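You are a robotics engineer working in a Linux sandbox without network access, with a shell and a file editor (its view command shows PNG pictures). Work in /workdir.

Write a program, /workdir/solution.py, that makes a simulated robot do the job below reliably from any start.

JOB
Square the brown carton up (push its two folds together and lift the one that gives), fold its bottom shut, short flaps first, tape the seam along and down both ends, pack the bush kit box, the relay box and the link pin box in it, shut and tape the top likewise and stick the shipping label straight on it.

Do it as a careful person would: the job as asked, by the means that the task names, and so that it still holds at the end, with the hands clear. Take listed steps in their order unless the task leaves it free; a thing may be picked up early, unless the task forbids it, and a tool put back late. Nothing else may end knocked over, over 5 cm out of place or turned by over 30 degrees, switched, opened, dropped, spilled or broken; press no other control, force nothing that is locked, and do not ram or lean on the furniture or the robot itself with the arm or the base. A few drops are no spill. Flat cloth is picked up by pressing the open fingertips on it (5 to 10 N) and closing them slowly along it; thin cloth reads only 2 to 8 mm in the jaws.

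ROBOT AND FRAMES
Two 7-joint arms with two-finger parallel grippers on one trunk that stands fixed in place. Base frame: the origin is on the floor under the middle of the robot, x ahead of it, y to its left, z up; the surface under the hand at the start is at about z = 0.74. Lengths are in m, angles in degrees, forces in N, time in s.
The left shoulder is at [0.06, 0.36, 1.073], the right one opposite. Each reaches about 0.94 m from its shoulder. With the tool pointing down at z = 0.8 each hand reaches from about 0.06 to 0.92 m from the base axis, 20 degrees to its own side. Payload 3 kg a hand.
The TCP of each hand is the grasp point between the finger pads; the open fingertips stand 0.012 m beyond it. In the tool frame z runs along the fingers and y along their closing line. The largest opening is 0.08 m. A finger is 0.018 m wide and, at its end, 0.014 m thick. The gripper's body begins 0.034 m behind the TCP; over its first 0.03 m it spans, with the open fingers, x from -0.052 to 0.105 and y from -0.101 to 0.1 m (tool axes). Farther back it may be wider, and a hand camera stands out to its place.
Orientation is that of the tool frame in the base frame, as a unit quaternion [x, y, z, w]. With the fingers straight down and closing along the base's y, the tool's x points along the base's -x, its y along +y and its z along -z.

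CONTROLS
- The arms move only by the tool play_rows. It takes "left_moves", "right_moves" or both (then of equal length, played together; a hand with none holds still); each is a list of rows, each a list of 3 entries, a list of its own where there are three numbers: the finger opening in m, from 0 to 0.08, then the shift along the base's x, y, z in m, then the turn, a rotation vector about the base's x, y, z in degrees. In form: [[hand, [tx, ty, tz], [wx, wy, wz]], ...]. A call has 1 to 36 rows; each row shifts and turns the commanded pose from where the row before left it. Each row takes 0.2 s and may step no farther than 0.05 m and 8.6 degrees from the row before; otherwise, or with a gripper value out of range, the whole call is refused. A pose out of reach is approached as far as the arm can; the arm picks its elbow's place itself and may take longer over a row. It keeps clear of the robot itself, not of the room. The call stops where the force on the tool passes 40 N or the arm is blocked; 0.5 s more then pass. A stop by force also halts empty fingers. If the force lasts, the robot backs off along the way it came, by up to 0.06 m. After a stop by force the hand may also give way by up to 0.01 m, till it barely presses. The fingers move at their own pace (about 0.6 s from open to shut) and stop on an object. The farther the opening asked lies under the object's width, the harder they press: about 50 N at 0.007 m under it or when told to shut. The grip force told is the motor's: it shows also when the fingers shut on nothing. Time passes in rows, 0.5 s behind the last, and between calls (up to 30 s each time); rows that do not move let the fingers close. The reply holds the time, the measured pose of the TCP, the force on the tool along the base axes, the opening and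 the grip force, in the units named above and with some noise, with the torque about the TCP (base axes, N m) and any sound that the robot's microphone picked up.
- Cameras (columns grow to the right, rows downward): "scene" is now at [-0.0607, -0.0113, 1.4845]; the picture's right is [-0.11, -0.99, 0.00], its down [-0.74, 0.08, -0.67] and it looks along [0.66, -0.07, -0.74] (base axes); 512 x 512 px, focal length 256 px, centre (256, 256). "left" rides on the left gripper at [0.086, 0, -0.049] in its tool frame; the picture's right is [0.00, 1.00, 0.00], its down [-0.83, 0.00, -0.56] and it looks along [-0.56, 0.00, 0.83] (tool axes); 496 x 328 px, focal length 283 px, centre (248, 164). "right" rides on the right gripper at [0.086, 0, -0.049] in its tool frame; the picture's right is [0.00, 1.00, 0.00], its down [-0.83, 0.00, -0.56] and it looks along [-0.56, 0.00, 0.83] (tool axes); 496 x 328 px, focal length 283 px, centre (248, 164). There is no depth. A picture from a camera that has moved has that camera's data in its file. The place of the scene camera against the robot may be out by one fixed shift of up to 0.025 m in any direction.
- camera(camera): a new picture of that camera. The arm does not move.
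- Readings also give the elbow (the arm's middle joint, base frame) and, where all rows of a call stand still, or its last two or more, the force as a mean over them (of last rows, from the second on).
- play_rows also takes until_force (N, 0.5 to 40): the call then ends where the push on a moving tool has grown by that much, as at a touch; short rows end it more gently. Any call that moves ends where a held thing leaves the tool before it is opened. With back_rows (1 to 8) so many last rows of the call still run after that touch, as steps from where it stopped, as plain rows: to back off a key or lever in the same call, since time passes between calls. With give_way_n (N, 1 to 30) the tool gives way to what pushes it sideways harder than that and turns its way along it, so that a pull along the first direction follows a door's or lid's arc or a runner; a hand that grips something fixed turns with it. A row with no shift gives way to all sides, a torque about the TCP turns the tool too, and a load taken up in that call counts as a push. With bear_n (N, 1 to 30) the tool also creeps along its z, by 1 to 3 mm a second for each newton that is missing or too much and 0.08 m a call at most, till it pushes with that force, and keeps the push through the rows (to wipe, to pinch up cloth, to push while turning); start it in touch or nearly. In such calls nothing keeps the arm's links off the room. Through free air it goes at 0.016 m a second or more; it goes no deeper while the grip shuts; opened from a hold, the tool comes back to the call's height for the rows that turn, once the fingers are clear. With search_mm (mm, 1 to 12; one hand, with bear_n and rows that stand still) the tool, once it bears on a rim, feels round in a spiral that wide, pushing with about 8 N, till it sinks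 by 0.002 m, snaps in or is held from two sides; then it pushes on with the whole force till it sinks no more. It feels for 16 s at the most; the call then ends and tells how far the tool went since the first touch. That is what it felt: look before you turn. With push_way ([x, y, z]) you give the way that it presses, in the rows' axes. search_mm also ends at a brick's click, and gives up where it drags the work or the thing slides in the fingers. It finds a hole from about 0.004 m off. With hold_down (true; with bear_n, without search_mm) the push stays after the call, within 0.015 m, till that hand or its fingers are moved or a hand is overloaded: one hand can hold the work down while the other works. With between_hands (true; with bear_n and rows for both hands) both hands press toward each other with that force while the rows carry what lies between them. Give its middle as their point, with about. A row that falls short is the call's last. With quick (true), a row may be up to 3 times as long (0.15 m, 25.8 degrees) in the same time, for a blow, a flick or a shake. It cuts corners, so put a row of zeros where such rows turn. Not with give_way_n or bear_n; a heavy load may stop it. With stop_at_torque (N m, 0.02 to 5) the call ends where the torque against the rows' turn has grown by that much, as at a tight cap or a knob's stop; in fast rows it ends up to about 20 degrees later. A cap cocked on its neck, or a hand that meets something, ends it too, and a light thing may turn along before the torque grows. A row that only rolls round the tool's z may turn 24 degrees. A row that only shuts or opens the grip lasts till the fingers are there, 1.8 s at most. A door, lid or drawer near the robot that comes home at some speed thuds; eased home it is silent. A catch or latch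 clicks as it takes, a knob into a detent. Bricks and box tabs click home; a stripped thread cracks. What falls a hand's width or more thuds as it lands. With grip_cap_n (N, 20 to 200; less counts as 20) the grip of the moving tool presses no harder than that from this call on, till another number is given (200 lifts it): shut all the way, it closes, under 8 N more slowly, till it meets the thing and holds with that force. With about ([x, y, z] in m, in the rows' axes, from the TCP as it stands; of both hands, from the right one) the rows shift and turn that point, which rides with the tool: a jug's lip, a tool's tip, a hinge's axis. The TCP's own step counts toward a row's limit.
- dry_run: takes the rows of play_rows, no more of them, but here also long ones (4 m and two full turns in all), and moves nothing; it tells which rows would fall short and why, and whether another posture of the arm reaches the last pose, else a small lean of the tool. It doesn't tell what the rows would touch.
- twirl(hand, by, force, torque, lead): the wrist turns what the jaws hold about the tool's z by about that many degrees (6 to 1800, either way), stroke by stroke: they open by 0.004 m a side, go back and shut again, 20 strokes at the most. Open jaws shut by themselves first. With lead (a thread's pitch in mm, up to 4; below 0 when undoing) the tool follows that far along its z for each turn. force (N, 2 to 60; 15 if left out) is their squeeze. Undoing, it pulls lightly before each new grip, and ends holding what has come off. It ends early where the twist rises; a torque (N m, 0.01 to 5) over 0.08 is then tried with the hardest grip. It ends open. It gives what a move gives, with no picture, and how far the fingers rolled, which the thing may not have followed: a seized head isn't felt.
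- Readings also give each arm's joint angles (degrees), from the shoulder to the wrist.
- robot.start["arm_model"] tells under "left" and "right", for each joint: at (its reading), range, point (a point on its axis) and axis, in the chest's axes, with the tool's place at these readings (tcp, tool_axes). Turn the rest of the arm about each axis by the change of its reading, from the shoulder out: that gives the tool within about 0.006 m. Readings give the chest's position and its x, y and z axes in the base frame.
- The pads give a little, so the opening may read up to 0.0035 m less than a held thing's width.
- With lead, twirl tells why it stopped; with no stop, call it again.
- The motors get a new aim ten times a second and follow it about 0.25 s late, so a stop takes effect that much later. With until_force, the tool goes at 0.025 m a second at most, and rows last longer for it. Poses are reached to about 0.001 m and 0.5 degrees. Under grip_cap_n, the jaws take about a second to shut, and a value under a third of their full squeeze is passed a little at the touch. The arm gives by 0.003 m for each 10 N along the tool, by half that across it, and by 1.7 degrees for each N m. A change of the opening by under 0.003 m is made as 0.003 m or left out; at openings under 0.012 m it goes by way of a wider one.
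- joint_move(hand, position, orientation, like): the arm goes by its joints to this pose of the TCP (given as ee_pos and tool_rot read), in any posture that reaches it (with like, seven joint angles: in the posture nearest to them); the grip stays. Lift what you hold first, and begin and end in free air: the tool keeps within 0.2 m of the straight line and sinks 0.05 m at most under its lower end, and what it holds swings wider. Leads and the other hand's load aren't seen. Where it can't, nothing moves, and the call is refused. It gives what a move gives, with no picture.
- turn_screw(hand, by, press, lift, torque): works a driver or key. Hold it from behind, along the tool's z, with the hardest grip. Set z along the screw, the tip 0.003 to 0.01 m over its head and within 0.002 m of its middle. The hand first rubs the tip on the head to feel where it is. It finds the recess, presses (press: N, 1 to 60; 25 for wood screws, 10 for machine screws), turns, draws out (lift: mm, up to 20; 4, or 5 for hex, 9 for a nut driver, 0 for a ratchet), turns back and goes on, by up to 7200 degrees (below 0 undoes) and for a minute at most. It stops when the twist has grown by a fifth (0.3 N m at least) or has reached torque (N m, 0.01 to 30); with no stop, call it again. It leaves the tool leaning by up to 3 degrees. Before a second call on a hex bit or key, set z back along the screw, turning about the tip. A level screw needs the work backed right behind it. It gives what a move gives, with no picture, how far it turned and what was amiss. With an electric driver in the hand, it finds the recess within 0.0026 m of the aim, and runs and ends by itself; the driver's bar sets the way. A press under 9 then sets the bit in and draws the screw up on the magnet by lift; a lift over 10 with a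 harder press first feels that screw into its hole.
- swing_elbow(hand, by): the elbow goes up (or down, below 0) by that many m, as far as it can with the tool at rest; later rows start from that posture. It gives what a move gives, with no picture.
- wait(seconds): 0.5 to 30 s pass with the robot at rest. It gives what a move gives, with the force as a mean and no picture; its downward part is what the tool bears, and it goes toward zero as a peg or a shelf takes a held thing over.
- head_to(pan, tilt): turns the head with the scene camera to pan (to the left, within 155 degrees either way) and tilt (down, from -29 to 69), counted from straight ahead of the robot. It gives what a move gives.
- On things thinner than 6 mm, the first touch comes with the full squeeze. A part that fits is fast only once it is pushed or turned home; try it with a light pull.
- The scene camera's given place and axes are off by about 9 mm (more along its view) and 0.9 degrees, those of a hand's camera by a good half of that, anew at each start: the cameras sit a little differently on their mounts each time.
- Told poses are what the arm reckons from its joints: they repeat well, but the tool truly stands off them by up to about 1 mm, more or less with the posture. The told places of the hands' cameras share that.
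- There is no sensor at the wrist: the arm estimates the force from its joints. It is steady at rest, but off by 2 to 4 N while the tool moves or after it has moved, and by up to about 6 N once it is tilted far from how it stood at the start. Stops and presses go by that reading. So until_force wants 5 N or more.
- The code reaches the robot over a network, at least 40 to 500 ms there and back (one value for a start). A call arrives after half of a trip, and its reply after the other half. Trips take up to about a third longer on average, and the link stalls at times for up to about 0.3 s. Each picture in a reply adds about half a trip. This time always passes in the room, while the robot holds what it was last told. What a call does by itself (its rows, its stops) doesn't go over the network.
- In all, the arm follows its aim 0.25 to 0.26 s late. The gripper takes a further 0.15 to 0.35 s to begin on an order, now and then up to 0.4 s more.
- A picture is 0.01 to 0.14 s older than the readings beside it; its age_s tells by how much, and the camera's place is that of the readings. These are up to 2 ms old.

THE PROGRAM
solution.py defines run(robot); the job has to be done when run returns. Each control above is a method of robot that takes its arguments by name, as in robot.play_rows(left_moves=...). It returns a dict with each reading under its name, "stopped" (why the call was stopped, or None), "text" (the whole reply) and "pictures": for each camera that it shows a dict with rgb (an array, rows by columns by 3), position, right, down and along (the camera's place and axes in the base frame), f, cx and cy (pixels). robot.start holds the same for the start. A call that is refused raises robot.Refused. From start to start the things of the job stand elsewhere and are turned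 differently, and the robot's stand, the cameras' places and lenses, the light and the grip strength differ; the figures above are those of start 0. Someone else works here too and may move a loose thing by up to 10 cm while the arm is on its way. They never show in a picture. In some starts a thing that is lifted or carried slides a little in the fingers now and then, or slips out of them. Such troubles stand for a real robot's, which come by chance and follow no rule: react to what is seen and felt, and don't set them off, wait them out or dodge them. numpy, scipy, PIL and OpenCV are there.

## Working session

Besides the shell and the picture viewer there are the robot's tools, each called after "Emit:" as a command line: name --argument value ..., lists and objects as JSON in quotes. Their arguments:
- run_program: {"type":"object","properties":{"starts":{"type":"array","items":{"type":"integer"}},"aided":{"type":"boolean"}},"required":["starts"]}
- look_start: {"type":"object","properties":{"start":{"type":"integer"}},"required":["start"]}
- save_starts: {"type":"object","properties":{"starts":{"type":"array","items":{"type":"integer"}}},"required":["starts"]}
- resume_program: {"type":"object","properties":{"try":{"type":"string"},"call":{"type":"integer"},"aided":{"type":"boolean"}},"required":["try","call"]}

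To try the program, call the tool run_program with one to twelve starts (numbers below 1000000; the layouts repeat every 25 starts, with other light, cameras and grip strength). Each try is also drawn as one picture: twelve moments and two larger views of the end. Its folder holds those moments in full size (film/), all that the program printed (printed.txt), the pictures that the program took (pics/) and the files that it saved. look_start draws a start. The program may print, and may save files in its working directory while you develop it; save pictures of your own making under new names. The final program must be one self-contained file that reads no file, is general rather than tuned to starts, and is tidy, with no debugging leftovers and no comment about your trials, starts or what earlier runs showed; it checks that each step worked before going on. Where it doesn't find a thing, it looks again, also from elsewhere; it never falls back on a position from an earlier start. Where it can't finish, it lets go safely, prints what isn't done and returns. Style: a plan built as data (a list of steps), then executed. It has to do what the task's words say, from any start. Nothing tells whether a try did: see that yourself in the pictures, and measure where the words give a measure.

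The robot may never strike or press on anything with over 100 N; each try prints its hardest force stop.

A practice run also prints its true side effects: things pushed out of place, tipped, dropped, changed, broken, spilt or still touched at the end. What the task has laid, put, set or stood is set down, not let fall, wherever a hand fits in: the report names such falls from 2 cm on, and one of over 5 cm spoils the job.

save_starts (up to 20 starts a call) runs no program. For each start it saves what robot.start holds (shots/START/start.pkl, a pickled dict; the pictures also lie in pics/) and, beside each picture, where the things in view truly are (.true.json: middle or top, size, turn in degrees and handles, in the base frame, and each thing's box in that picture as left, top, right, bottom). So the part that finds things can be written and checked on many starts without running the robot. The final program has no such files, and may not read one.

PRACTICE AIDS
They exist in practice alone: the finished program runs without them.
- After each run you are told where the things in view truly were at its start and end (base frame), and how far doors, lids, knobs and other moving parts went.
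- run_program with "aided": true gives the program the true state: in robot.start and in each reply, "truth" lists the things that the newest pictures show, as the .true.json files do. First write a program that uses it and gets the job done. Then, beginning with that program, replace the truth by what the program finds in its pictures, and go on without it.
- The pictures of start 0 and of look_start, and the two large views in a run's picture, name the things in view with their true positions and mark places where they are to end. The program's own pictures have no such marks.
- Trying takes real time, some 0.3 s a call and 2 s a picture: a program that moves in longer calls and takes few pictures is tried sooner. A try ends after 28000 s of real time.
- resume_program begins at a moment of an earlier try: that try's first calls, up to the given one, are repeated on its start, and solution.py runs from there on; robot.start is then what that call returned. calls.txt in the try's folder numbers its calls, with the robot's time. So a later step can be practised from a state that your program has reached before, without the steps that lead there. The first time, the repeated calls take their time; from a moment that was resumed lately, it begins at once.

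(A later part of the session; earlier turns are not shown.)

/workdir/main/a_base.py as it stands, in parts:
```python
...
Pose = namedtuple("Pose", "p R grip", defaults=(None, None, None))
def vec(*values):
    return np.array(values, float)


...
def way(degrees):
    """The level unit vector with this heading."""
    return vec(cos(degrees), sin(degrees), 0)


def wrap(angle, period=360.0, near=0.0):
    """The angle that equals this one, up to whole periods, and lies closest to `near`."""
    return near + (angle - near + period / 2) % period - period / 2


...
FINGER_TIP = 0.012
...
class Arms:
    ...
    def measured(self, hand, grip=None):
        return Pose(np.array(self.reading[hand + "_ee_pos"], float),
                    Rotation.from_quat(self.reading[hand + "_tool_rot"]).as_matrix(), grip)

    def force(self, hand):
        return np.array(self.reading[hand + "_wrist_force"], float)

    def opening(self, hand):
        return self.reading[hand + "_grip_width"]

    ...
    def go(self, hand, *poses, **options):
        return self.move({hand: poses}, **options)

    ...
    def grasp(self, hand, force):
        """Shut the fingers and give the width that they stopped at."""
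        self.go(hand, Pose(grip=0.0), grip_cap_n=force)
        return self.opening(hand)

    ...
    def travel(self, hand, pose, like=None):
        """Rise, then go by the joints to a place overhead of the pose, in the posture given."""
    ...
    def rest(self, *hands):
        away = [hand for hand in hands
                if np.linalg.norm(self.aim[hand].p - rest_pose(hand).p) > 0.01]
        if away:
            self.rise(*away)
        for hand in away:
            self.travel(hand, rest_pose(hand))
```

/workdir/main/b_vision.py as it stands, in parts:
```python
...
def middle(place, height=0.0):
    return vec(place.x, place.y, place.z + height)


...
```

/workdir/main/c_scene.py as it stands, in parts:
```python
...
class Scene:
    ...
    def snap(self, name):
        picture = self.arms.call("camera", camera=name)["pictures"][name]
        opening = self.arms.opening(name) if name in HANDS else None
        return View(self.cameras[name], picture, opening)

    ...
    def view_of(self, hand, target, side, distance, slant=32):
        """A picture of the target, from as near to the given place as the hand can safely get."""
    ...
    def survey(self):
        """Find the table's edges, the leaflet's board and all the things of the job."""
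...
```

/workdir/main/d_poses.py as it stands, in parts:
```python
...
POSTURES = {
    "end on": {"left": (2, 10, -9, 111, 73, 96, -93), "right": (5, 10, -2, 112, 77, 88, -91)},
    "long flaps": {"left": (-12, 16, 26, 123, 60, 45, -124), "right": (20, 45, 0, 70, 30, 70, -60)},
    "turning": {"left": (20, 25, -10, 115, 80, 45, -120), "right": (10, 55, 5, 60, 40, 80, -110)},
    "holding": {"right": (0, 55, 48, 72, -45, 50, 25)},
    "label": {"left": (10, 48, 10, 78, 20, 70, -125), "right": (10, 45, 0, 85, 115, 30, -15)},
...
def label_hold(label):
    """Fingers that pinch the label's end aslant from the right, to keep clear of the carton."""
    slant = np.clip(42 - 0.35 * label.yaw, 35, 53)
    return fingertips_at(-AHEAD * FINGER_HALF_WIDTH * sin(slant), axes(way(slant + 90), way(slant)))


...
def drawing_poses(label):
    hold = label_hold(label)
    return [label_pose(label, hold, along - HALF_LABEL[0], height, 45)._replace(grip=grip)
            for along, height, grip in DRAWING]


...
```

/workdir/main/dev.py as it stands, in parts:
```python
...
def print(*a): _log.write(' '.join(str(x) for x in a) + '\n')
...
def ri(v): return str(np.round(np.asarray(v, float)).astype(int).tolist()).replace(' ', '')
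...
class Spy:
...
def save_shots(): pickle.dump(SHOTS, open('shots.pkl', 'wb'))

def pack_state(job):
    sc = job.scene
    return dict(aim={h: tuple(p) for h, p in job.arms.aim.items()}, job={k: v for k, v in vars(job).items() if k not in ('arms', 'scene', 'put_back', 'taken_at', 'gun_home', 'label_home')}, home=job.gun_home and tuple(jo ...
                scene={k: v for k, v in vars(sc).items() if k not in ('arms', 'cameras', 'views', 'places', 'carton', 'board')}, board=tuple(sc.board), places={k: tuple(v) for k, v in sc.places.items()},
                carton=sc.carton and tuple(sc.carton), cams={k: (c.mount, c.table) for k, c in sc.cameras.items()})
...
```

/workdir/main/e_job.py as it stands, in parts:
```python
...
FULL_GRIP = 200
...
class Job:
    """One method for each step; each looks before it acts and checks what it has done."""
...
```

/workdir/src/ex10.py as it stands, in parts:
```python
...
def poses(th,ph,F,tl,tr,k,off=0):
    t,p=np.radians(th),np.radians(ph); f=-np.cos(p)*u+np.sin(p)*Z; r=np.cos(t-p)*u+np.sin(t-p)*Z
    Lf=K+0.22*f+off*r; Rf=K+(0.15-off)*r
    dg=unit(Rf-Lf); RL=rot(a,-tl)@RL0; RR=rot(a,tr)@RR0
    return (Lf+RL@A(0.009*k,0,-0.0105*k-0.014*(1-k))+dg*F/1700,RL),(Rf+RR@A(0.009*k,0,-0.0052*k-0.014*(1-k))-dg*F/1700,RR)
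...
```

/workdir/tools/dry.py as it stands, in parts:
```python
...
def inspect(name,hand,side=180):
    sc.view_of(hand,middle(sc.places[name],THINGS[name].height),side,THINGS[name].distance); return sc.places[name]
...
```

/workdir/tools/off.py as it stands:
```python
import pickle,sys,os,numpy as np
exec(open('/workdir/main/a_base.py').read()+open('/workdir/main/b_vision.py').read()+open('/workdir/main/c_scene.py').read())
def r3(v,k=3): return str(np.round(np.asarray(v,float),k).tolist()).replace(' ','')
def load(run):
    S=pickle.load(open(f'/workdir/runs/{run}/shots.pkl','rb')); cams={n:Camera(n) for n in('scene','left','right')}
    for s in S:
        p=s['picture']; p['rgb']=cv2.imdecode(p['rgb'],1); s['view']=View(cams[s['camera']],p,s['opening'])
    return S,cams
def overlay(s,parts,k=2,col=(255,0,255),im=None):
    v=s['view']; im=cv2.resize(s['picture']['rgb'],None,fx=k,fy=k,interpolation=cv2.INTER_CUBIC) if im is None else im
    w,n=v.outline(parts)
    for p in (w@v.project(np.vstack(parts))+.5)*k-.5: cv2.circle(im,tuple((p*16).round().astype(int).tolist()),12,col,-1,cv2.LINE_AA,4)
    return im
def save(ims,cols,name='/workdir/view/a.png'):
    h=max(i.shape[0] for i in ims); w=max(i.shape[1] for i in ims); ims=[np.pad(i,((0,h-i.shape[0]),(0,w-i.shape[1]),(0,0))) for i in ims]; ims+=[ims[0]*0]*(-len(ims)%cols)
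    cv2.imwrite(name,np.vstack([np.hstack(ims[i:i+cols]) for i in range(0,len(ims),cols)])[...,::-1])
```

```bash
cd /workdir; sed -n '/\[25\]/,/TROUBLE #533/p' runs/094_start36/log.txt | cut -c1-150; grep -m3 "fit label" runs/094_start36/log.txt; echo; sed -n '/\[5\]/,/TROUBLE #159/p' runs/094_start41/log.txt | grep -v Could | cut -c1-170; echo; sed -n '/\[22\]/,/TROUBLE #492/p' runs/094_start47/log.txt | grep -v Could| cut -c1-170 | head -24; echo; sed -n '/\[15\]/,$p' runs/094_start39/log.txt | grep -v Could| cut -c1-150 | head -14
```

```text
[25] lay the label on the top #506 t1003 real 988
   label #510 [81,-380,-30] -52 0 [0.814, 0.816]
   fit label [0.88,-0.243] -25.9 q0.99 
   label #520 [11,-33,70] -27 51 [0.869, 0.962]
   held held label [17.7,-16.0,1.3] [-35.8,-3.6] q0.76
[26] press the label down #529 t1058 real 1097
   label #533 [-274,-424,260] -4 52 [1.069, 1.139]
   fit label [0.642,0.065] 25.8 q0.00 
   TROUBLE #533 the label is not on the carton @ press_label:1953,require:21
[25] lay the label on the top #542 t1076 real 1114
   label #544 [-53,-206,-105] -56 0 [0.74, 0.741]
   fit label [0.61,0.04] 24.1 q0.00 
   label #549 [-53,-206,-105] -56 0 [0.74, 0.741]
   fit label [0.955,-0.108] 1.2 q0.42 
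   label #552 [-53,-206,-105] -56 0 [0.74, 0.741]
   label #555 [-53,-206,-105] -56 0 [0.74, 0.741]
   label #558 [-53,-206,-105] -56 0 [0.74, 0.741]
   label #561 [-53,-206,-105] -56 0 [0.74, 0.741]
   fit label [0.629,-0.18] -31.8 q0.41 
   label #564 [-53,-206,-105] -56 0 [0.74, 0.741]
   label #567 [-53,-206,-105] -56 0 [0.74, 0.741]
   label #570 [-53,-206,-105] -56 0 [0.74, 0.741]
   label #573 [-53,-206,-105] -56 0 [0.74, 0.741]
   fit label [0.612,-0.166] -31.7 q0.40 
   TROUBLE #573 the label cannot be made out @ lay_label:1935,take_label:1917
Could not lay the label on the top: the label cannot be made out
   label #580 [-53,-206,-105] -56 0 [0.74, 0.741]
   label #583 [-53,-206,-105] -56 0 [0.74, 0.741]
   fit carton [0.624,0.0074] 24.0 z0.844 [1,139,88,88] q0.76 | true [0.625,0.008,0.748] -156 b:90,90,89,89 t:90,90,89,90 w89
[25] lay the label on the top #583 t1127 real 1145
   label #585 [-52,-206,-105] -56 0 [0.74, 0.741]
   fit label [0.609,0.04] 24.0 q0.00 
   label #589 [-52,-206,-105] -56 0 [0.74, 0.741]
   label #592 [-52,-206,-105] -56 0 [0.74, 0.741]
   fit label [0.612,-0.166] -31.8 q0.40 
   label #595 [-52,-206,-105] -56 0 [0.74, 0.741]
   label #598 [-52,-206,-105] -56 0 [0.74, 0.741]
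   label #601 [-52,-206,-105] -56 0 [0.74, 0.741]
   label #604 [-52,-206,-105] -56 0 [0.74, 0.741]
   fit label [0.628,-0.181] -31.8 q0.41 
   label #607 [-52,-206,-105] -56 0 [0.74, 0.741]
   label #610 [-52,-206,-105] -56 0 [0.74, 0.741]
   label #613 [-52,-206,-105] -56 0 [0.74, 0.741]
   label #616 [-52,-206,-105] -56 0 [0.74, 0.741]
   fit label [0.612,-0.166] -31.8 q0.40 
   TROUBLE #616 the label cannot be made out @ lay_label:1935,take_label:1917
Could not lay the label on the top: the label cannot be made out
   label #623 [-52,-206,-105] -56 0 [0.74, 0.741]
   label #626 [-52,-206,-105] -56 0 [0.74, 0.741]
   fit carton [0.624,0.0073] 24.0 z0.844 [1,122,88,88] q0.76 | true [0.625,0.008,0.748] -156 b:90,90,89,89 t:90,90,89,90 w89
[25] lay the label on the top #626 t1178 real 1177
   label #628 [-52,-206,-105] -56 0 [0.74, 0.741]
   fit label [0.609,0.04] 24.0 q0.00 
   label #632 [-52,-206,-105] -56 0 [0.74, 0.741]
   label #635 [-52,-206,-105] -56 0 [0.74, 0.741]
   fit label [0.6,-0.184] -31.7 q0.38 
   label #638 [-52,-206,-105] -56 0 [0.74, 0.741]
   label #641 [-52,-206,-105] -56 0 [0.74, 0.741]
   label #644 [-52,-206,-105] -56 0 [0.74, 0.741]
   label #647 [-52,-206,-105] -56 0 [0.74, 0.741]
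   fit label [0.628,-0.181] -31.8 q0.41 
   label #650 [-52,-206,-105] -56 0 [0.74, 0.741]
   label #653 [-52,-206,-105] -56 0 [0.74, 0.741]
   label #656 [-52,-206,-105] -56 0 [0.74, 0.741]
   label #659 [-52,-206,-105] -56 0 [0.74, 0.741]
   fit label [0.612,-0.166] -31.7 q0.40 
   TROUBLE #659 the label cannot be made out @ lay_label:1935,take_label:1917
Could not lay the label on the top: the label cannot be made out
   label #666 [-52,-206,-105] -56 0 [0.74, 0.741]
   label #669 [-52,-206,-105] -56 0 [0.74, 0.741]
   fit carton [0.6242,0.0072] 24.0 z0.844 [1,141,88,88] q0.76 | true [0.625,0.008,0.748] -156 b:90,90,89,89 t:90,90,89,90 w89
[25] lay the label on the top #669 t1233 real 1213
   label #671 [-52,-206,-105] -56 0 [0.74, 0.741]
   fit label [0.61,0.04] 24.0 q0.00 
   label #675 [-52,-206,-105] -56 0 [0.74, 0.741]
   label #678 [-52,-206,-105] -56 0 [0.74, 0.741]
   fit label [0.612,-0.166] -31.8 q0.40 
   label #681 [-52,-206,-105] -56 0 [0.74, 0.741]
   label #684 [-52,-206,-105] -56 0 [0.74, 0.741]
   label #687 [-52,-206,-105] -56 0 [0.74, 0.741]
   label #690 [-52,-206,-105] -56 0 [0.74, 0.741]
   fit label [0.629,-0.18] -31.7 q0.41 
   label #693 [-52,-206,-105] -56 0 [0.74, 0.741]
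   label #696 [-52,-206,-105] -56 0 [0.74, 0.741]
   label #699 [-52,-206,-105] -56 0 [0.74, 0.741]
   label #702 [-52,-206,-105] -56 0 [0.74, 0.741]
   fit label [0.612,-0.166] -31.8 q0.40 
   TROUBLE #702 the label cannot be made out @ lay_label:1935,take_label:1917
Could not lay the label on the top: the label cannot be made out
   label #709 [-52,-206,-105] -56 0 [0.74, 0.741]
   label #712 [-52,-206,-105] -56 0 [0.74, 0.741]
   fit carton [0.6242,0.0071] 24.0 z0.844 [1,120,88,88] q0.76 | true [0.625,0.008,0.748] -156 b:90,90,89,89 t:90,90,89,90 w89
[25] lay the label on the top #712 t1284 real 1244
   label #714 [-52,-206,-105] -56 0 [0.74, 0.741]
   fit label [0.61,0.04] 24.0 q0.00 
   label #718 [-52,-206,-105] -56 0 [0.74, 0.741]
   label #721 [-52,-206,-105] -56 0 [0.74, 0.741]
   fit label [0.6,-0.184] -31.7 q0.38 
   label #724 [-52,-206,-105] -56 0 [0.74, 0.741]
   label #727 [-52,-206,-105] -56 0 [0.74, 0.741]
   label #730 [-52,-206,-105] -56 0 [0.74, 0.741]
   label #733 [-52,-206,-105] -56 0 [0.74, 0.741]
   fit label [0.629,-0.181] -31.8 q0.41 
   label #736 [-52,-206,-105] -56 0 [0.74, 0.741]
   label #739 [-52,-206,-105] -56 0 [0.74, 0.741]
   label #742 [-52,-206,-105] -56 0 [0.74, 0.741]
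   label #745 [-52,-206,-105] -56 0 [0.74, 0.741]
   fit label [0.612,-0.166] -31.7 q0.40 
   TROUBLE #745 the label cannot be made out @ lay_label:1935,take_label:1917
end #745 t1323 real 1268
   fit label [0.874,-0.241] -30.0 q0.00 err -6.7 1.3 -4.0
   fit label [0.88,-0.243] -26.0 q1.00 err -0.7 -0.9 0.0
   fit label [0.88,-0.243] -25.9 q0.99 

[5] turn the carton's ends to the hands #121 t247 real 215
   fit carton [0.6609,0.0472] 89.9 z0.917 [7,0,1,2] q0.87 | true [0.66,0.055,0.911] -90 b:0,0,0,0 t:0,0,0,0 w83
[6] fold the short bottom flaps #136 t269 real 233
   #146 STOP stopped in row 12 (right hand): the held thing left the tool; the commanded pose is now th [1,1,8] [1,-2,7]
   TROUBLE #146 stopped in row 12 (right hand): the held thing left the tool; the commanded pose is now the measured one @ fold_short_flaps:1666,through:1653
   fit carton [0.6973,0.043] 95.5 z0.917 [2,3,20,22] q0.13 | true [0.737,0.045,0.91] -87 b:32,-1,82,87 t:0,0,0,0 w91
   fit carton [0.7368,0.0459] 92.1 z0.917 [-1,33,0,31] q0.63 | true [0.737,0.045,0.91] -87 b:32,-1,82,87 t:0,0,0,0 w91
   fit carton [0.7367,0.0459] 92.1 z0.917 [-1,34,0,29] q0.62 | true [0.737,0.045,0.91] -87 b:32,-1,82,87 t:0,0,0,0 w91
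   fit carton [0.7368,0.0459] 92.1 z0.917 [-1,34,0,30] q0.63 | true [0.737,0.045,0.91] -87 b:32,-1,82,87 t:0,0,0,0 w91
   fit carton [0.7367,0.0458] 92.2 z0.917 [-1,34,0,29] q0.62 | true [0.737,0.045,0.91] -87 b:32,-1,82,87 t:0,0,0,0 w91
   fit carton [0.7338,0.0456] 93.8 z0.917 [0,6,-80,22] q0.41 | true [0.737,0.045,0.91] -87 b:32,-1,82,87 t:0,0,0,0 w91
   fit carton [0.7282,0.0457] 95.6 z0.917 [0,-35,-74,29] q0.33 | true [0.737,0.045,0.91] -87 b:32,-1,82,87 t:0,0,0,0 w91
   fit carton [0.7367,0.0457] 92.0 z0.917 [-2,32,0,56] q0.60 | true [0.737,0.045,0.91] -87 b:32,-1,82,87 t:0,0,0,0 w91
   fit carton [0.7367,0.0457] 92.0 z0.917 [-2,32,0,56] q0.60 | true [0.737,0.045,0.91] -87 b:32,-1,82,87 t:0,0,0,0 w91
   fit carton [0.7365,0.0457] 92.1 z0.917 [-2,33,0,66] q0.60 | true [0.737,0.045,0.91] -87 b:32,-1,82,87 t:0,0,0,0 w91
   fit carton [0.7365,0.0457] 92.1 z0.917 [-2,33,0,65] q0.61 | true [0.737,0.045,0.91] -87 b:32,-1,82,87 t:0,0,0,0 w91
   fit carton [0.7592,0.0467] 82.0 z0.917 [-13,-2,43,48] q0.31 | true [0.737,0.045,0.91] -87 b:32,-1,82,87 t:0,0,0,0 w91
   fit carton [0.737,0.0459] 92.0 z0.917 [0,32,40,20] q0.41 | true [0.737,0.045,0.91] -87 b:32,-1,82,87 t:0,0,0,0 w91
   fit carton [0.7367,0.0454] 91.9 z0.917 [-1,33,55,64] q0.44 | true [0.737,0.045,0.91] -87 b:32,-1,82,87 t:0,0,0,0 w91
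   fit carton [0.7368,0.0459] 92.0 z0.917 [0,48,43,21] q0.39 | true [0.737,0.045,0.91] -87 b:32,-1,82,87 t:0,0,0,0 w91
   fit carton [0.7356,0.0453] 92.0 z0.917 [-2,94,99,73] q0.40 | true [0.737,0.045,0.91] -87 b:32,-1,82,87 t:0,0,0,0 w91
   fit carton [0.7356,0.0453] 92.0 z0.917 [-2,91,99,74] q0.39 | true [0.737,0.045,0.91] -87 b:32,-1,82,87 t:0,0,0,0 w91
[5] turn the carton's ends to the hands #159 t329 real 290
   TROUBLE #159 no upright flap is within reach @ swivel:1619,require:21
[5] turn the carton's ends to the hands #167 t346 real 303
   TROUBLE #167 no upright flap is within reach @ swivel:1619,require:21
   fit carton [0.7375,0.0473] 91.9 z0.917 [0,32,1,82] q0.68 | true [0.737,0.045,0.91] -87 b:32,-1,82,87 t:0,0,0,0 w91
[5] turn the carton's ends to the hands #175 t362 real 314
   TROUBLE #175 no upright flap is within reach @ swivel:1619,require:21
   fit carton [0.7372,0.0471] 92.0 z0.917 [0,32,1,82] q0.69 | true [0.737,0.045,0.91] -87 b:32,-1,82,87 t:0,0,0,0 w91
[5] turn the carton's ends to the hands #183 t375 real 322
   TROUBLE #183 no upright flap is within reach @ swivel:1619,require:21
   fit carton [0.7372,0.0471] 91.9 z0.917 [0,32,1,82] q0.69 | true [0.737,0.045,0.91] -87 b:32,-1,82,87 t:0,0,0,0 w91
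[5] turn the carton's ends to the hands #191 t388 real 331
   TROUBLE #191 no upright flap is within reach @ swivel:1619,require:21
   fit carton [0.7372,0.0473] 91.9 z0.917 [0,32,1,82] q0.68 | true [0.737,0.045,0.91] -87 b:32,-1,82,87 t:0,0,0,0 w91
[5] turn the carton's ends to the hands #199 t400 real 340
   TROUBLE #199 no upright flap is within reach @ swivel:1619,require:21
end #199 t400 real 340

[22] tape the top #391 t801 real 754
   fit tape gun [0.733,0.368] 13.7 q0.98 err -1.0 0.5 0.7
   held tape gun [0.0,1.3,-1.8] [0.4,-0.1] q1.00
   #401 heard thud
   #401 STOP stopped in row 4 (left hand): the held thing left the tool; the commanded pose is now the  [-1,-2,1] [0,0,0]
   TROUBLE #401 stopped in row 4 (left hand): the held thing left the tool; the commanded pose is now the measured one @ tape:1728,take_gun:1704
   fit carton [0.6363,0.0339] 26.8 z0.844 [3,48,40,85] q0.75 | true [0.636,0.034,0.748] -154 b:90,90,89,89 t:38,38,87,87 w91
[22] tape the top #412 t834 real 775
   TROUBLE #492 the tape gun cannot be made out @ tape:1728,take_gun:1697
[22] tape the top #501 t948 real 851
   TROUBLE #571 the tape gun cannot be made out @ tape:1728,take_gun:1697
   fit carton [0.6364,0.0338] 26.7 z0.844 [3,48,40,85] q0.74 | true [0.636,0.034,0.748] -154 b:90,90,89,89 t:38,38,87,87 w91
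[22] tape the top #580 t1053 real 918
   TROUBLE #660 the tape gun cannot be made out @ tape:1728,take_gun:1697
   fit carton [0.6365,0.0341] 26.8 z0.844 [3,48,40,85] q0.75 | true [0.636,0.034,0.748] -154 b:90,90,89,89 t:38,38,87,87 w91
[22] tape the top #669 t1166 real 991
   TROUBLE #749 the tape gun cannot be made out @ tape:1728,take_gun:1697
   fit carton [0.6363,0.0338] 26.7 z0.844 [3,47,40,85] q0.76 | true [0.636,0.034,0.748] -154 b:90,90,89,89 t:38,38,87,87 w91
[22] tape the top #758 t1274 real 1064
   TROUBLE #838 the tape gun cannot be made out @ tape:1728,take_gun:1697
   fit carton [0.6366,0.0339] 26.8 z0.844 [3,47,40,85] q0.76 | true [0.636,0.034,0.748] -154 b:90,90,89,89 t:38,38,87,87 w91
GAVE UP
end #847 t1388 real 1138

[15] pack the bush kit box #302 t612 real 593
   fit bush kit box [0.661,-0.512] -89.5 q0.97 err 0.9 -1.5 0.5
   #310 STOP stopped in row 4 (right hand): the held thing left the tool; the commanded pose is now the [2,0,-1] [2,0,0]
   TROUBLE #310 stopped in row 4 (right hand): the held thing left the tool; the commanded pose is now the measured one @ pack:1872,go:276
   fit carton [0.6298,0.109] 1.3 z0.844 [2,-47,-46,3] q0.77 | true [0.63,0.11,0.748] 1 b:90,90,89,89 t:-46,-45,0,0 w90
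[15] pack the bush kit box #321 t643 real 612
   fit bush kit box [0.662,-0.512] -87.5 q0.98 err 0.3 -1.1 0.5
   TROUBLE #337 the fingers met something @ pack:1869,pick_up:1331
   fit carton [0.6299,0.1095] 1.3 z0.844 [1,-47,-46,3] q0.77 | true [0.63,0.11,0.748] 1 b:90,90,89,89 t:-46,-45,0,0 w90
e 2152, in run
    try: print('GAVE UP' if execute(job, [wrapped(i, s) for i, s in enumerate(PLAN)]) else 'DONE')
                            ~~~~~~~^^^^^^^^^^^^^^^^^^^^^^^^^^^^^^^^^^^^^^^^^^^^^^^^^^
  File "solution.py", line 2020, in execute
    step.action(job, *step.arguments)
```

```bash
cd /workdir; cat > x/v1.py <<'E'
exec(open('/workdir/tools/off.py').read())
S,c=load('094_start36'); H=[s for s in S if 'lay the label' in s['step']][:2]; ims=[s['picture']['rgb'] for s in H]
S,c=load('094_start47'); H=[s for s in S if s['n']>401 and s['camera']=='left' and 'red tape gun' in s['truth']]
for s in H[:5]: print(s['n'],s['truth']['red tape gun'])
ims+=[s['picture']['rgb'] for s in H[1:3]]
save(ims,2)
E
python x/v1.py | cut -c1-300
```

```text
409 {'name': 'red tape gun', 'centre': [0.744, 0.277, 0.786], 'size': [0.307, 0.125, 0.058], 'yaw': 1.0, 'tilt': 90, 'foot_top_z': [0.706, 0.865], 'handles': [[0.653, 0.275, 0.758]]}
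417 {'name': 'red tape gun', 'centre': [0.744, 0.277, 0.786], 'size': [0.307, 0.125, 0.058], 'yaw': 1.0, 'tilt': 90, 'foot_top_z': [0.706, 0.865], 'handles': [[0.653, 0.275, 0.758]]}
419 {'name': 'red tape gun', 'centre': [0.744, 0.277, 0.786], 'size': [0.307, 0.125, 0.058], 'yaw': 1.0, 'tilt': 90, 'foot_top_z': [0.706, 0.865], 'handles': [[0.653, 0.275, 0.758]]}
421 {'name': 'red tape gun', 'centre': [0.744, 0.277, 0.786], 'size': [0.307, 0.125, 0.058], 'yaw': 1.0, 'tilt': 90, 'foot_top_z': [0.706, 0.865], 'handles': [[0.653, 0.275, 0.758]]}
428 {'name': 'red tape gun', 'centre': [0.744, 0.277, 0.786], 'size': [0.307, 0.125, 0.058], 'yaw': 1.0, 'tilt': 90, 'foot_top_z': [0.706, 0.865], 'handles': [[0.653, 0.275, 0.758]]}
```

View /workdir/view/a.png

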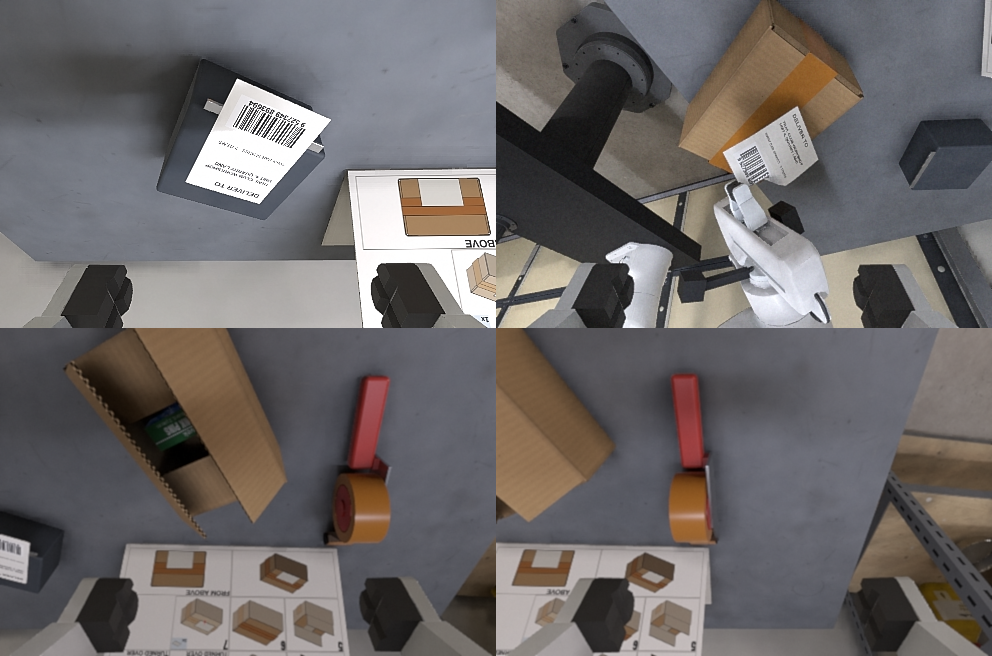

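```bash
cd /workdir; sed -i "s/'gun_home', 'label_home')}/'gun_home', 'label_home', 'balked')}/" main/dev.py; sed -n '1662,1668p' runs/094_start41/solution.py | cut -c1-110; sed -n 136,147p runs/094_start41/calls.txt | paste -s | cut -c1-400; grep -A4 "^\[4\]" runs/094_start41/log.txt | cut -c1-150; echo; for f in $(grep -l "left the tool" runs/*/log.txt); do grep -E "TROUBLE.*left the tool" $f | sed "s|.*#\([0-9]*\) stopped in row \([0-9]*\) (\([lr]\).*@ |$(echo $f | cut -d/ -f2) #\1 r\2 \3 |" ; done | sed 's/:[0-9]*//g' | awk '{print $1,$2,$3,$4,$5}' | tail -48 | paste - - | column -t | cut -c1-170
```

```text
        for hand in HANDS:
            through(folding(38, under, 0.014), folding(35, under, 0.016, -0.028),
                    folding(35, beyond, 0.028, -0.028), folding(35, beyond, 0.028),
                    folding(35, beyond), folding(55, beyond), hands=[hand])
        through(*(folding(angle, beyond) for angle in (72, 90, 72, 52, 32)))
        through(folding(32, beyond, 0.02), folding(32, beyond, 0.02, -0.06), step=0.02)
        carton = scene.inspect_carton(left=40, right=carton.right, short=85)
136 269.4 s camera	137 272.1 s joint_move	138 274.7 s joint_move	139 276.9 s play_rows	140 279.9 s play_rows	141 285.0 s play_rows	142 292.8 s play_rows	143 295.4 s play_rows	144 303.1 s play_rows	145 305.1 s play_rows	146 308.7 s play_rows	147 310.1 s play_rows
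[4] square the carton up #103 t200 real 163
   fit carton [0.6707,0.0321] 50.7 z0.917 [-8,-1,2,1] q0.87 | true [0.663,0.023,0.911] -130 b:0,0,0,0 t:0,0,0,0 w98
[5] turn the carton's ends to the hands #121 t247 real 215
   fit carton [0.6609,0.0472] 89.9 z0.917 [7,0,1,2] q0.87 | true [0.66,0.055,0.911] -90 b:0,0,0,0 t:0,0,0,0 w83
[6] fold the short bottom flaps #136 t269 real 233
bash: column: command not found
```

```bash
cd /workdir; for f in $(grep -l "left the tool" runs/*/log.txt); do grep -E "TROUBLE.*left the tool" $f | sed "s|.*#\([0-9]*\) stopped in row \([0-9]*\) (\([lr]\).*@ |$(echo $f | cut -d/ -f2 | sed s/start//) #\1 r\2 \3 |" ; done | sed 's/:[0-9]*//g' | awk '{print $1,$2,$3,$4,$5}' | tail -51 | paste - - - | cut -c1-200; grep -n "left the tool" -B1 -A1 runs/094_start41/printed.txt | head -5; python - <<'E'
import cv2,glob,numpy as np
fs=sorted(glob.glob('/workdir/runs/094_start41/film/*')); print([f.split('/')[-1] for f in fs])
E
```

```text
064_4 #325 r16 r pack,go	073_4 #345 r19 l pack,go	077_4 #169 r7 l fold_short_flaps,through
081_4 #233 r5 l tape,take_gun	083_0 #461 r9 r stick_label,take_label	085_3 #44 r5 l clear_boxes,set_aside
085_5 #59 r11 r clear_boxes,set_aside	086_12 #81 r5 l clear_boxes,set_aside	086_12 #301 r19 l pack,go
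086_12 #328 r4 l pack,set_aside	086_19 #44 r4 l clear_boxes,set_aside	086_19 #69 r7 r clear_boxes,set_aside
086_3 #46 r4 l clear_boxes,set_aside	086_3 #70 r15 r clear_boxes,set_aside	089_7 #75 r4 l clear_boxes,set_aside
089_7 #88 r7 l clear_boxes,set_aside	089_8 #292 r8 r pack,go	089_9 #49 r15 l clear_boxes,set_aside
089_9 #304 r4 r pack,go	094_25 #292 r4 r pack,go	094_29 #85 r4 l clear_boxes,set_aside
094_36 #89 r4 l clear_boxes,set_aside	094_39 #310 r4 r pack,go	094_41 #73 r7 l clear_boxes,set_aside
094_41 #146 r12 r fold_short_flaps,through	094_47 #401 r4 l tape,take_gun	
['00_0s.png', '01_13s.png', '02_41s.png', '03_60s.png', '04_89s.png', '05_114s.png', '06_135s.png', '07_166s.png', '08_212s.png', '09_266s.png', '10_340s.png', '11_400s.png']
```

```bash
cd /workdir; tools/B from=094_start41:6 last=6 t=6 tries=1
```

```text
resume 094_start41 call 136 | calls.txt: 199 400.3 s camera
```

Emit:
resume_program --try "094_start41" --call 136 --aided true

```text
start 41: the program ran to its end; ended at 339 s after 63 calls; force stops 0; side effects: none; picture: runs/095_start41/film.png
truly, at the start (base frame, m): brown carton middle [0.719, 0.031, 0.742], turned -96.0 degrees; bush kit box middle [0.735, -0.394, 0.758], turned -83.0 degrees; brown carton inside top [0.675, 0.036, 0.818], turned -96.0 degrees; relay box middle [0.577, 0.172, 0.758], turned 173.0 degrees; link pin box middle [0.806, 0.227, 0.755], turned -13.0 degrees; shipping label middle [0.84, -0.272, 0.815], turned -110.0 degrees; brown carton left bottom flap middle [0.638, 0.075, 0.748], turned to 0.0 degrees (shut 90.0, open 0.0); brown carton left wall middle [0.723, 0.066, 0.748], turned to 2.0 degrees (shut 90.0, open 0.0); brown carton front bottom flap middle [0.631,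 0.041, 0.742], turned to 0.0 degrees (shut 90.0, open 0.0); brown carton back bottom flap middle [0.614, -0.108, 0.751], turned to 0.0 degrees (shut 90.0, open 0.0); red tape gun middle [0.768, 0.39, 0.769], turned -10.0 degrees; brown carton left top flap middle [0.807, 0.057, 0.748], turned to 0.0 degrees (shut 90.0, open 0.0); brown carton back wall middle [0.703, -0.118, 0.751], turned to 178.0 degrees (shut 90.0, open 0.0); brown carton front top flap middle [0.807, 0.021, 0.742], turned to 0.0 degrees (shut 90.0, open 0.0); brown carton back top flap middle [0.791, -0.128, 0.751], turned to 0.0 degrees (shut 90.0, open 0.0); label feeder middle [0.864, -0.281, 0.777], turned -110.0 degrees
truly, at the end (base frame, m): brown carton middle [0.589, 0.06, 0.866], turned -92.0 degrees; bush kit box middle [0.66, -0.51, 0.758], turned -90.0 degrees; brown carton inside top [0.666, 0.057, 0.911], turned -92.0 degrees; relay box middle [0.66, 0.569, 0.758], turned -180.0 degrees; link pin box middle [0.759, 0.588, 0.755], turned -90.0 degrees; shipping label middle [0.84, -0.272, 0.815], turned -110.0 degrees; brown carton front bottom flap middle [0.615, 0.059, 0.946], turned to 41.8 degrees (shut 90.0, open 0.0); brown carton right bottom flap middle [0.664, -0.019, 0.917], turned to 84.7 degrees (shut 90.0, open 0.0); brown carton back bottom flap middle [0.743, 0.051, 0.955], turned to -0.0 degrees (shut 90.0, open 0.0); brown carton left bottom flap middle [0.668, 0.129, 0.915], turned to 87.5 degrees (shut 90.0, open 0.0); brown carton right wall middle [0.662, -0.056, 0.866], turned to 88.6 degrees (shut 90.0, open 0.0); brown carton left wall middle [0.67, 0.167, 0.866], turned to 88.6 degrees (shut 90.0, open 0.0); brown carton back wall middle [0.743, 0.051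, 0.866], turned to 91.4 degrees (shut 90.0, open 0.0); brown carton right top flap middle [0.662, -0.056, 0.782], turned to -0.0 degrees (shut 90.0, open 0.0); brown carton left top flap middle [0.67, 0.167, 0.782], turned to 0.0 degrees (shut 90.0, open 0.0)
truly, parts that move: brown carton left bottom flap turns from 90 (shut) to 0 (open) degrees: 0 at the start, 0 to 95.7 on the way, 87.5 at the end; brown carton left wall turns from 90 (shut) to 0 (open) degrees: 2 at the start, 2 to 135 on the way, 88.6 at the end; brown carton front bottom flap turns from 90 (shut) to 0 (open) degrees: 0 at the start, 0 to 89.3 on the way, 41.8 at the end; brown carton back bottom flap turns from 90 (shut) to 0 (open) degrees: 0 at the start, 0 to 0.1 on the way, -0 at the end; brown carton left top flap turns from 90 (shut) to 0 (open) degrees: 0 at the start, 0 to 0 on the way, 0 at the end; brown carton back wall turns from 90 (shut) to 0 (open) degrees: 178 at the start, 45 to 178 on the way, 91.4 at the end; brown carton front top flap turns from 90 (shut) to 0 (open) degrees: 0 at the start, -3.7 to 1.1 on the way, -0.5 at the end; brown carton back top flap turns from 90 (shut) to 0 (open) degrees: 0 at the start, -0.6 to 9 on the way, 1.5 at the end
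```

```bash
cd /workdir; cut -c1-120 $(ls -d runs/* | tail -1)/log.txt | head -40
```

```text
[6] fold the short bottom flaps #136 t269 real 0
   #142 l[-1,3,1] r[1,-9,0] [0.661,0.059,0.911] -90 b:0,0,19,19 t:0,0,0,0 w87
   #144 l[0,-1,8] r[1,-3,9] [0.661,0.059,0.911] -90 b:0,0,47,47 t:0,0,0,0 w87
   #146 l[-3,-7,5] r[1,2,8] [0.66,0.058,0.911] -90 b:0,0,91,92 t:1,0,0,0 w87
   #148 l[-1,-1,6] r[0,0,13] [0.659,0.058,0.911] -90 b:4,0,91,91 t:0,0,0,0 w87
   #150 l[-4,-3,10] r[1,2,11] [0.659,0.058,0.911] -91 b:22,0,90,90 t:0,1,0,0 w87
   #152 l[-4,-4,12] r[0,0,12] [0.659,0.057,0.911] -91 b:42,0,89,89 t:0,1,0,0 w88
   #154 l[-4,-3,6] r[2,0,10] [0.659,0.057,0.911] -91 b:57,0,88,88 t:0,0,0,0 w88
   #156 l[-2,-2,-2] [0.66,0.057,0.911] -91 b:55,0,88,88 t:0,2,0,0 w88
   #158 l[0,-2,0] [0.66,0.057,0.911] -91 b:55,0,88,88 t:0,2,0,0 w88
   #160 l[-3,-2,0] [0.661,0.057,0.911] -91 b:55,0,88,88 t:0,2,0,0 w88
   #162 l[-1,0,0] [0.661,0.057,0.911] -91 b:55,0,88,88 t:0,2,0,0 w88
   #164 l[1,-2,7] [0.66,0.057,0.911] -91 b:55,0,94,88 t:0,1,0,0 w88
   #166 l[-4,-1,9] [0.66,0.058,0.911] -91 b:55,0,95,88 t:-1,2,0,0 w87
   #168 r[1,-1,1] [0.661,0.058,0.911] -91 b:53,0,94,85 t:-1,3,0,0 w87
   #170 r[0,-2,0] [0.661,0.058,0.911] -91 b:53,0,94,85 t:-1,3,0,0 w87
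   #172 r[0,-2,1] [0.661,0.058,0.911] -90 b:53,0,94,85 t:-1,3,0,0 w87
   #174 r[0,-3,0] [0.661,0.058,0.911] -90 b:53,0,94,85 t:-1,3,0,0 w87
   #176 r[3,-2,8] [0.66,0.058,0.911] -90 b:53,0,94,92 t:0,3,0,0 w87
   #178 r[-3,-3,11] [0.661,0.057,0.911] -91 b:54,0,94,93 t:-1,3,0,0 w88
   #180 l[-5,-2,8] r[0,-2,11] [0.666,0.057,0.911] -92 b:71,0,94,94 t:-3,7,0,0 w88
   #182 l[-2,-4,6] r[-3,-3,8] [0.67,0.058,0.911] -92 b:89,0,92,93 t:-2,9,0,0 w88
   #184 l[-1,-4,3] r[0,-4,10] [0.668,0.058,0.911] -92 b:70,0,95,94 t:1,9,0,0 w88
   #186 l[-1,-3,6] r[-1,-1,10] [0.666,0.058,0.911] -92 b:49,0,94,93 t:0,9,0,0 w88
   #188 l[0,-2,3] r[0,-1,10] [0.666,0.058,0.911] -93 b:45,0,94,93 t:-1,9,0,0 w88
   #190 l[-2,-1,0] r[1,-2,0] [0.666,0.057,0.911] -92 b:41,0,87,84 t:0,9,0,0 w88
   #192 l[-2,-2,-1] r[0,-2,0] [0.666,0.057,0.911] -92 b:41,0,87,84 t:0,1,0,0 w88
   fit carton [0.6668,0.0548] 87.5 z0.917 [3,42,1,81] q0.82 | true [0.666,0.057,0.911] -92 b:41,0,87,84 t:0,1,0,0 w88
end #199 t339 real 66
```

```bash
cd /workdir; grep -B4 -A7 "STOP.*left the tool" runs/077_start4/log.txt | grep -v Could | cut -c1-150; echo; grep -A8 "STOP.*left the tool" runs/081_start4/log.txt | grep -v Could | cut -c1-150; echo; grep -B3 -A5 "STOP.*left the tool" runs/083_start0/log.txt | grep -v Could| cut -c1-150; sed -n '/^GUN_HANDLE/,/^THINGS/p' main/b_vision.py; grep -n '"tape gun"' -A3 main/b_vision.py;  sed -n '/^def sketch/,/^def placings/p' main/b_vision.py
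```

```text
   #162 r[-4,1,4] [0.69,0.064,0.911] -87 b:35,0,94,81 t:-1,-,0,0 w87
   #164 r[-1,0,9] [0.69,0.064,0.911] -86 b:35,0,94,87 t:0,-,0,0 w87
   #166 r[-3,0,10] [0.69,0.063,0.911] -87 b:34,0,93,93 t:-1,-,0,0 w87
   #168 l[-3,0,12] r[0,2,6] [0.693,0.063,0.911] -88 b:53,0,89,92 t:-4,-,0,0 w88
   #169 STOP stopped in row 7 (left hand): the held thing left the tool; the commanded pose is now the  [2,3,11] [-1,0,9]
   TROUBLE #169 stopped in row 7 (left hand): the held thing left the tool; the commanded pose is now the measured one @ fold_short_flaps:1454,through
   #170 STOP stopped in row 1 (right hand): the held thing left the tool; the commanded pose is now the [1,2,-1] [-3,1,2]
   #173 l[1,1,-2] [0.722,0.065,0.91] -88 b:29,0,87,81 t:-12,-,0,0 w88
   #176 r[-2,1,1] [0.725,0.06,0.911] -88 b:28,0,87,81 t:-11,-,0,0 w88
   fit carton [0.713,0.0584] 93.2 z0.917 [2,-21,40,16] q0.32 | true [0.725,0.06,0.911] -88 b:28,0,87,81 t:-11,-,0,0 w88
   fit carton [0.7131,0.058] 92.7 z0.917 [2,10,-7,18] q0.51 | true [0.725,0.06,0.911] -88 b:28,0,87,81 t:-11,-,0,0 w88
[5] turn the carton's ends to the hands #194 t398 real 112
   TROUBLE #199 the flap is not in the fingers @ swivel:1415,require:19

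   #233 STOP stopped in row 5 (left hand): the held thing left the tool; the commanded pose is now the  [1,0,0] [-1,0,1]
   TROUBLE #233 stopped in row 5 (left hand): the held thing left the tool; the commanded pose is now the measured one @ tape:1518,take_gun:1498
end #233 t466 real 42

   #458 play r [0.837,-0.307,0.854] F[-3,1,-2] g0.046 q[6,49,4,86,86,6,-6]
   #459 play r [0.884,-0.291,0.829] F[-4,2,-2] g0.030 q[11,60,-4,73,74,10,12]
   #460 play r [0.884,-0.291,0.83] F[-3,3,-2] g0.003 q[11,60,-4,73,74,9,12]
   #461 STOP stopped in row 9 (right hand): the held thing left the tool; the commanded pose is now the [-1,-1,-1] [-2,3,-4]
   #461 play r [0.85,-0.303,0.84] F[-2,3,-4] g0.000 q[6,53,3,82,83,6,-2]
   TROUBLE #461 stopped in row 9 (right hand): the held thing left the tool; the commanded pose is now the measured one @ stick_label:1711,take_label:
   #462 play r [0.85,-0.303,0.84] F[-2,4,-3] g0.020 q[6,53,3,82,82,6,-2]
   #463 play r [0.81,-0.317,0.882] F[-5,1,-1] g0.020 q[3,42,6,94,89,5,-9]
GUN_HANDLE = block((-0.1503, -0.0229), (-0.027, -0.006), (0.015, 0.0416))
GUN_HUB = np.array([vec(0.0363, 0.0099, 0.0533) + way(k) * 0.036 for k in range(0, 360, 15)])
GUN_GRIP = vec(-0.06, -0.0165, 0.032)
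GUN_ROLLER = vec(0.141, -0.048, 0.029)

THINGS = {
123:    "tape gun": Thing("red", rigid(GUN_HANDLE, GUN_HUB), 360, TABLE, 0.045, 0.32,
124-                      [(-0.087, -0.0165, 0.066, 0.012, 0.044), (0.036, 0.008, 0.055, 0.055, 0.058),
125-                       (0.11, -0.035, 0.044, 0.028, 0.058)]),
126-    "label": Thing("white", rigid(block((-0.057, 0.057), (-0.038, 0.038), (0,))), 180,
--
365:    for blob in blobs(view.mask(thing.colour), scale * (0.06 if name == "tape gun" else 0.008)):
366:        blob = blob if name == "tape gun" else filled(blob) & view.free
367-        spot = view.ground(centroid(blob), height)
368-        if not allowed(*spot[:2]):
369-            continue
def sketch(view, name, guess, allowed):
    """Roughly where the thing is, from the patch of its colour that its shape covers best.

    Only places that `allowed(x, y)` accepts count. Gives None where no patch fits.
    """
    thing = THINGS[name]
    height = guess.z + thing.height
    scale = view.focal / np.linalg.norm(view.ground(view.centre, height) - view.position)
    best, best_overlap = None, 0.5
    for blob in blobs(view.mask(thing.colour), scale * (0.06 if name == "tape gun" else 0.008)):
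        blob = blob if name == "tape gun" else filled(blob) & view.free
        spot = view.ground(centroid(blob), height)
        if not allowed(*spot[:2]):
            continue
        place = guess._replace(x=spot[0], y=spot[1])
        for yaw in np.arange(0, thing.period, 10.0):
            place = place._replace(yaw=yaw)
            for _ in range(2):
                cover = view.cover(thing.parts(place)) & view.free
                shift = (spot - view.ground(centroid(cover), height)) * cover.any()
                place = place._replace(x=place.x + shift[0], y=place.y + shift[1])
            cover = view.cover(thing.parts(place)) & view.free
            overlap = np.sum(cover & blob) / np.sum(cover | blob)
            if overlap > best_overlap:
                best, best_overlap = place, overlap
            if overlap < 0.15 and thing.period == 180:
                break
    return best


def placings(views, carton):
```

```bash
cd /workdir; cat > x/e_label.py <<'E'

def run(robot):
    SPY[0] = robot = Spy(robot, 0); job = Job(robot); arms, scene = job.arms, job.scene
    try:
        job.survey()
        arms.rest("left"); label = scene.inspect("label", "right"); poses = drawing_poses(label); hold = label_hold(label)
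        arms.travel("right", poses[0], POSTURES["label"]["right"]); arms.go("right", poses[0])
        scene.view_of("left", middle(label) - way(label.yaw) * 0.04, label.yaw + 100, 0.3, 62)
        def show(tag):
            scene.snap("left"); t = robot.truth.pop('shipping label', None); m = arms.measured("right")
            f = lambda p: ri(vec((p - middle(label)) @ way(label.yaw), (p - middle(label)) @ way(label.yaw + 90), p[2] - label.z) * 1e3)
            print(tag, 'tip', f(m.p + m.R[:, 2] * FINGER_TIP), 'g%.4f' % arms.opening("right"), ri(arms.force("right")), 'G%.0f' % arms.reading['right_grasp_force'], t and (f(vec(*t['centre'])), '%.0f' % wrap(t['yaw'] + 90 - label.yaw, 180), t['tilt'], t['foot_top_z']))
        arms.go("right", *poses[1:3], step=0.008); show('at')
        for g in (0.04, 0.02): arms.go("right", Pose(grip=g), grip_cap_n=200); show('closing')
        arms.grasp("right", FULL_GRIP); show('shut')
        last = poses[2]
        for p in poses[3:]:
            for k in (0.33, 0.67, 1): arms.go("right", p._replace(p=last.p + (p.p - last.p) * k), step=0.005, least=2); show('draw')
            last = p
    except Exception: print(traceback.format_exc()[-700:])
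    save_shots()
E
tools/B extra=x/e_label.py
```

```text
(no output)
```

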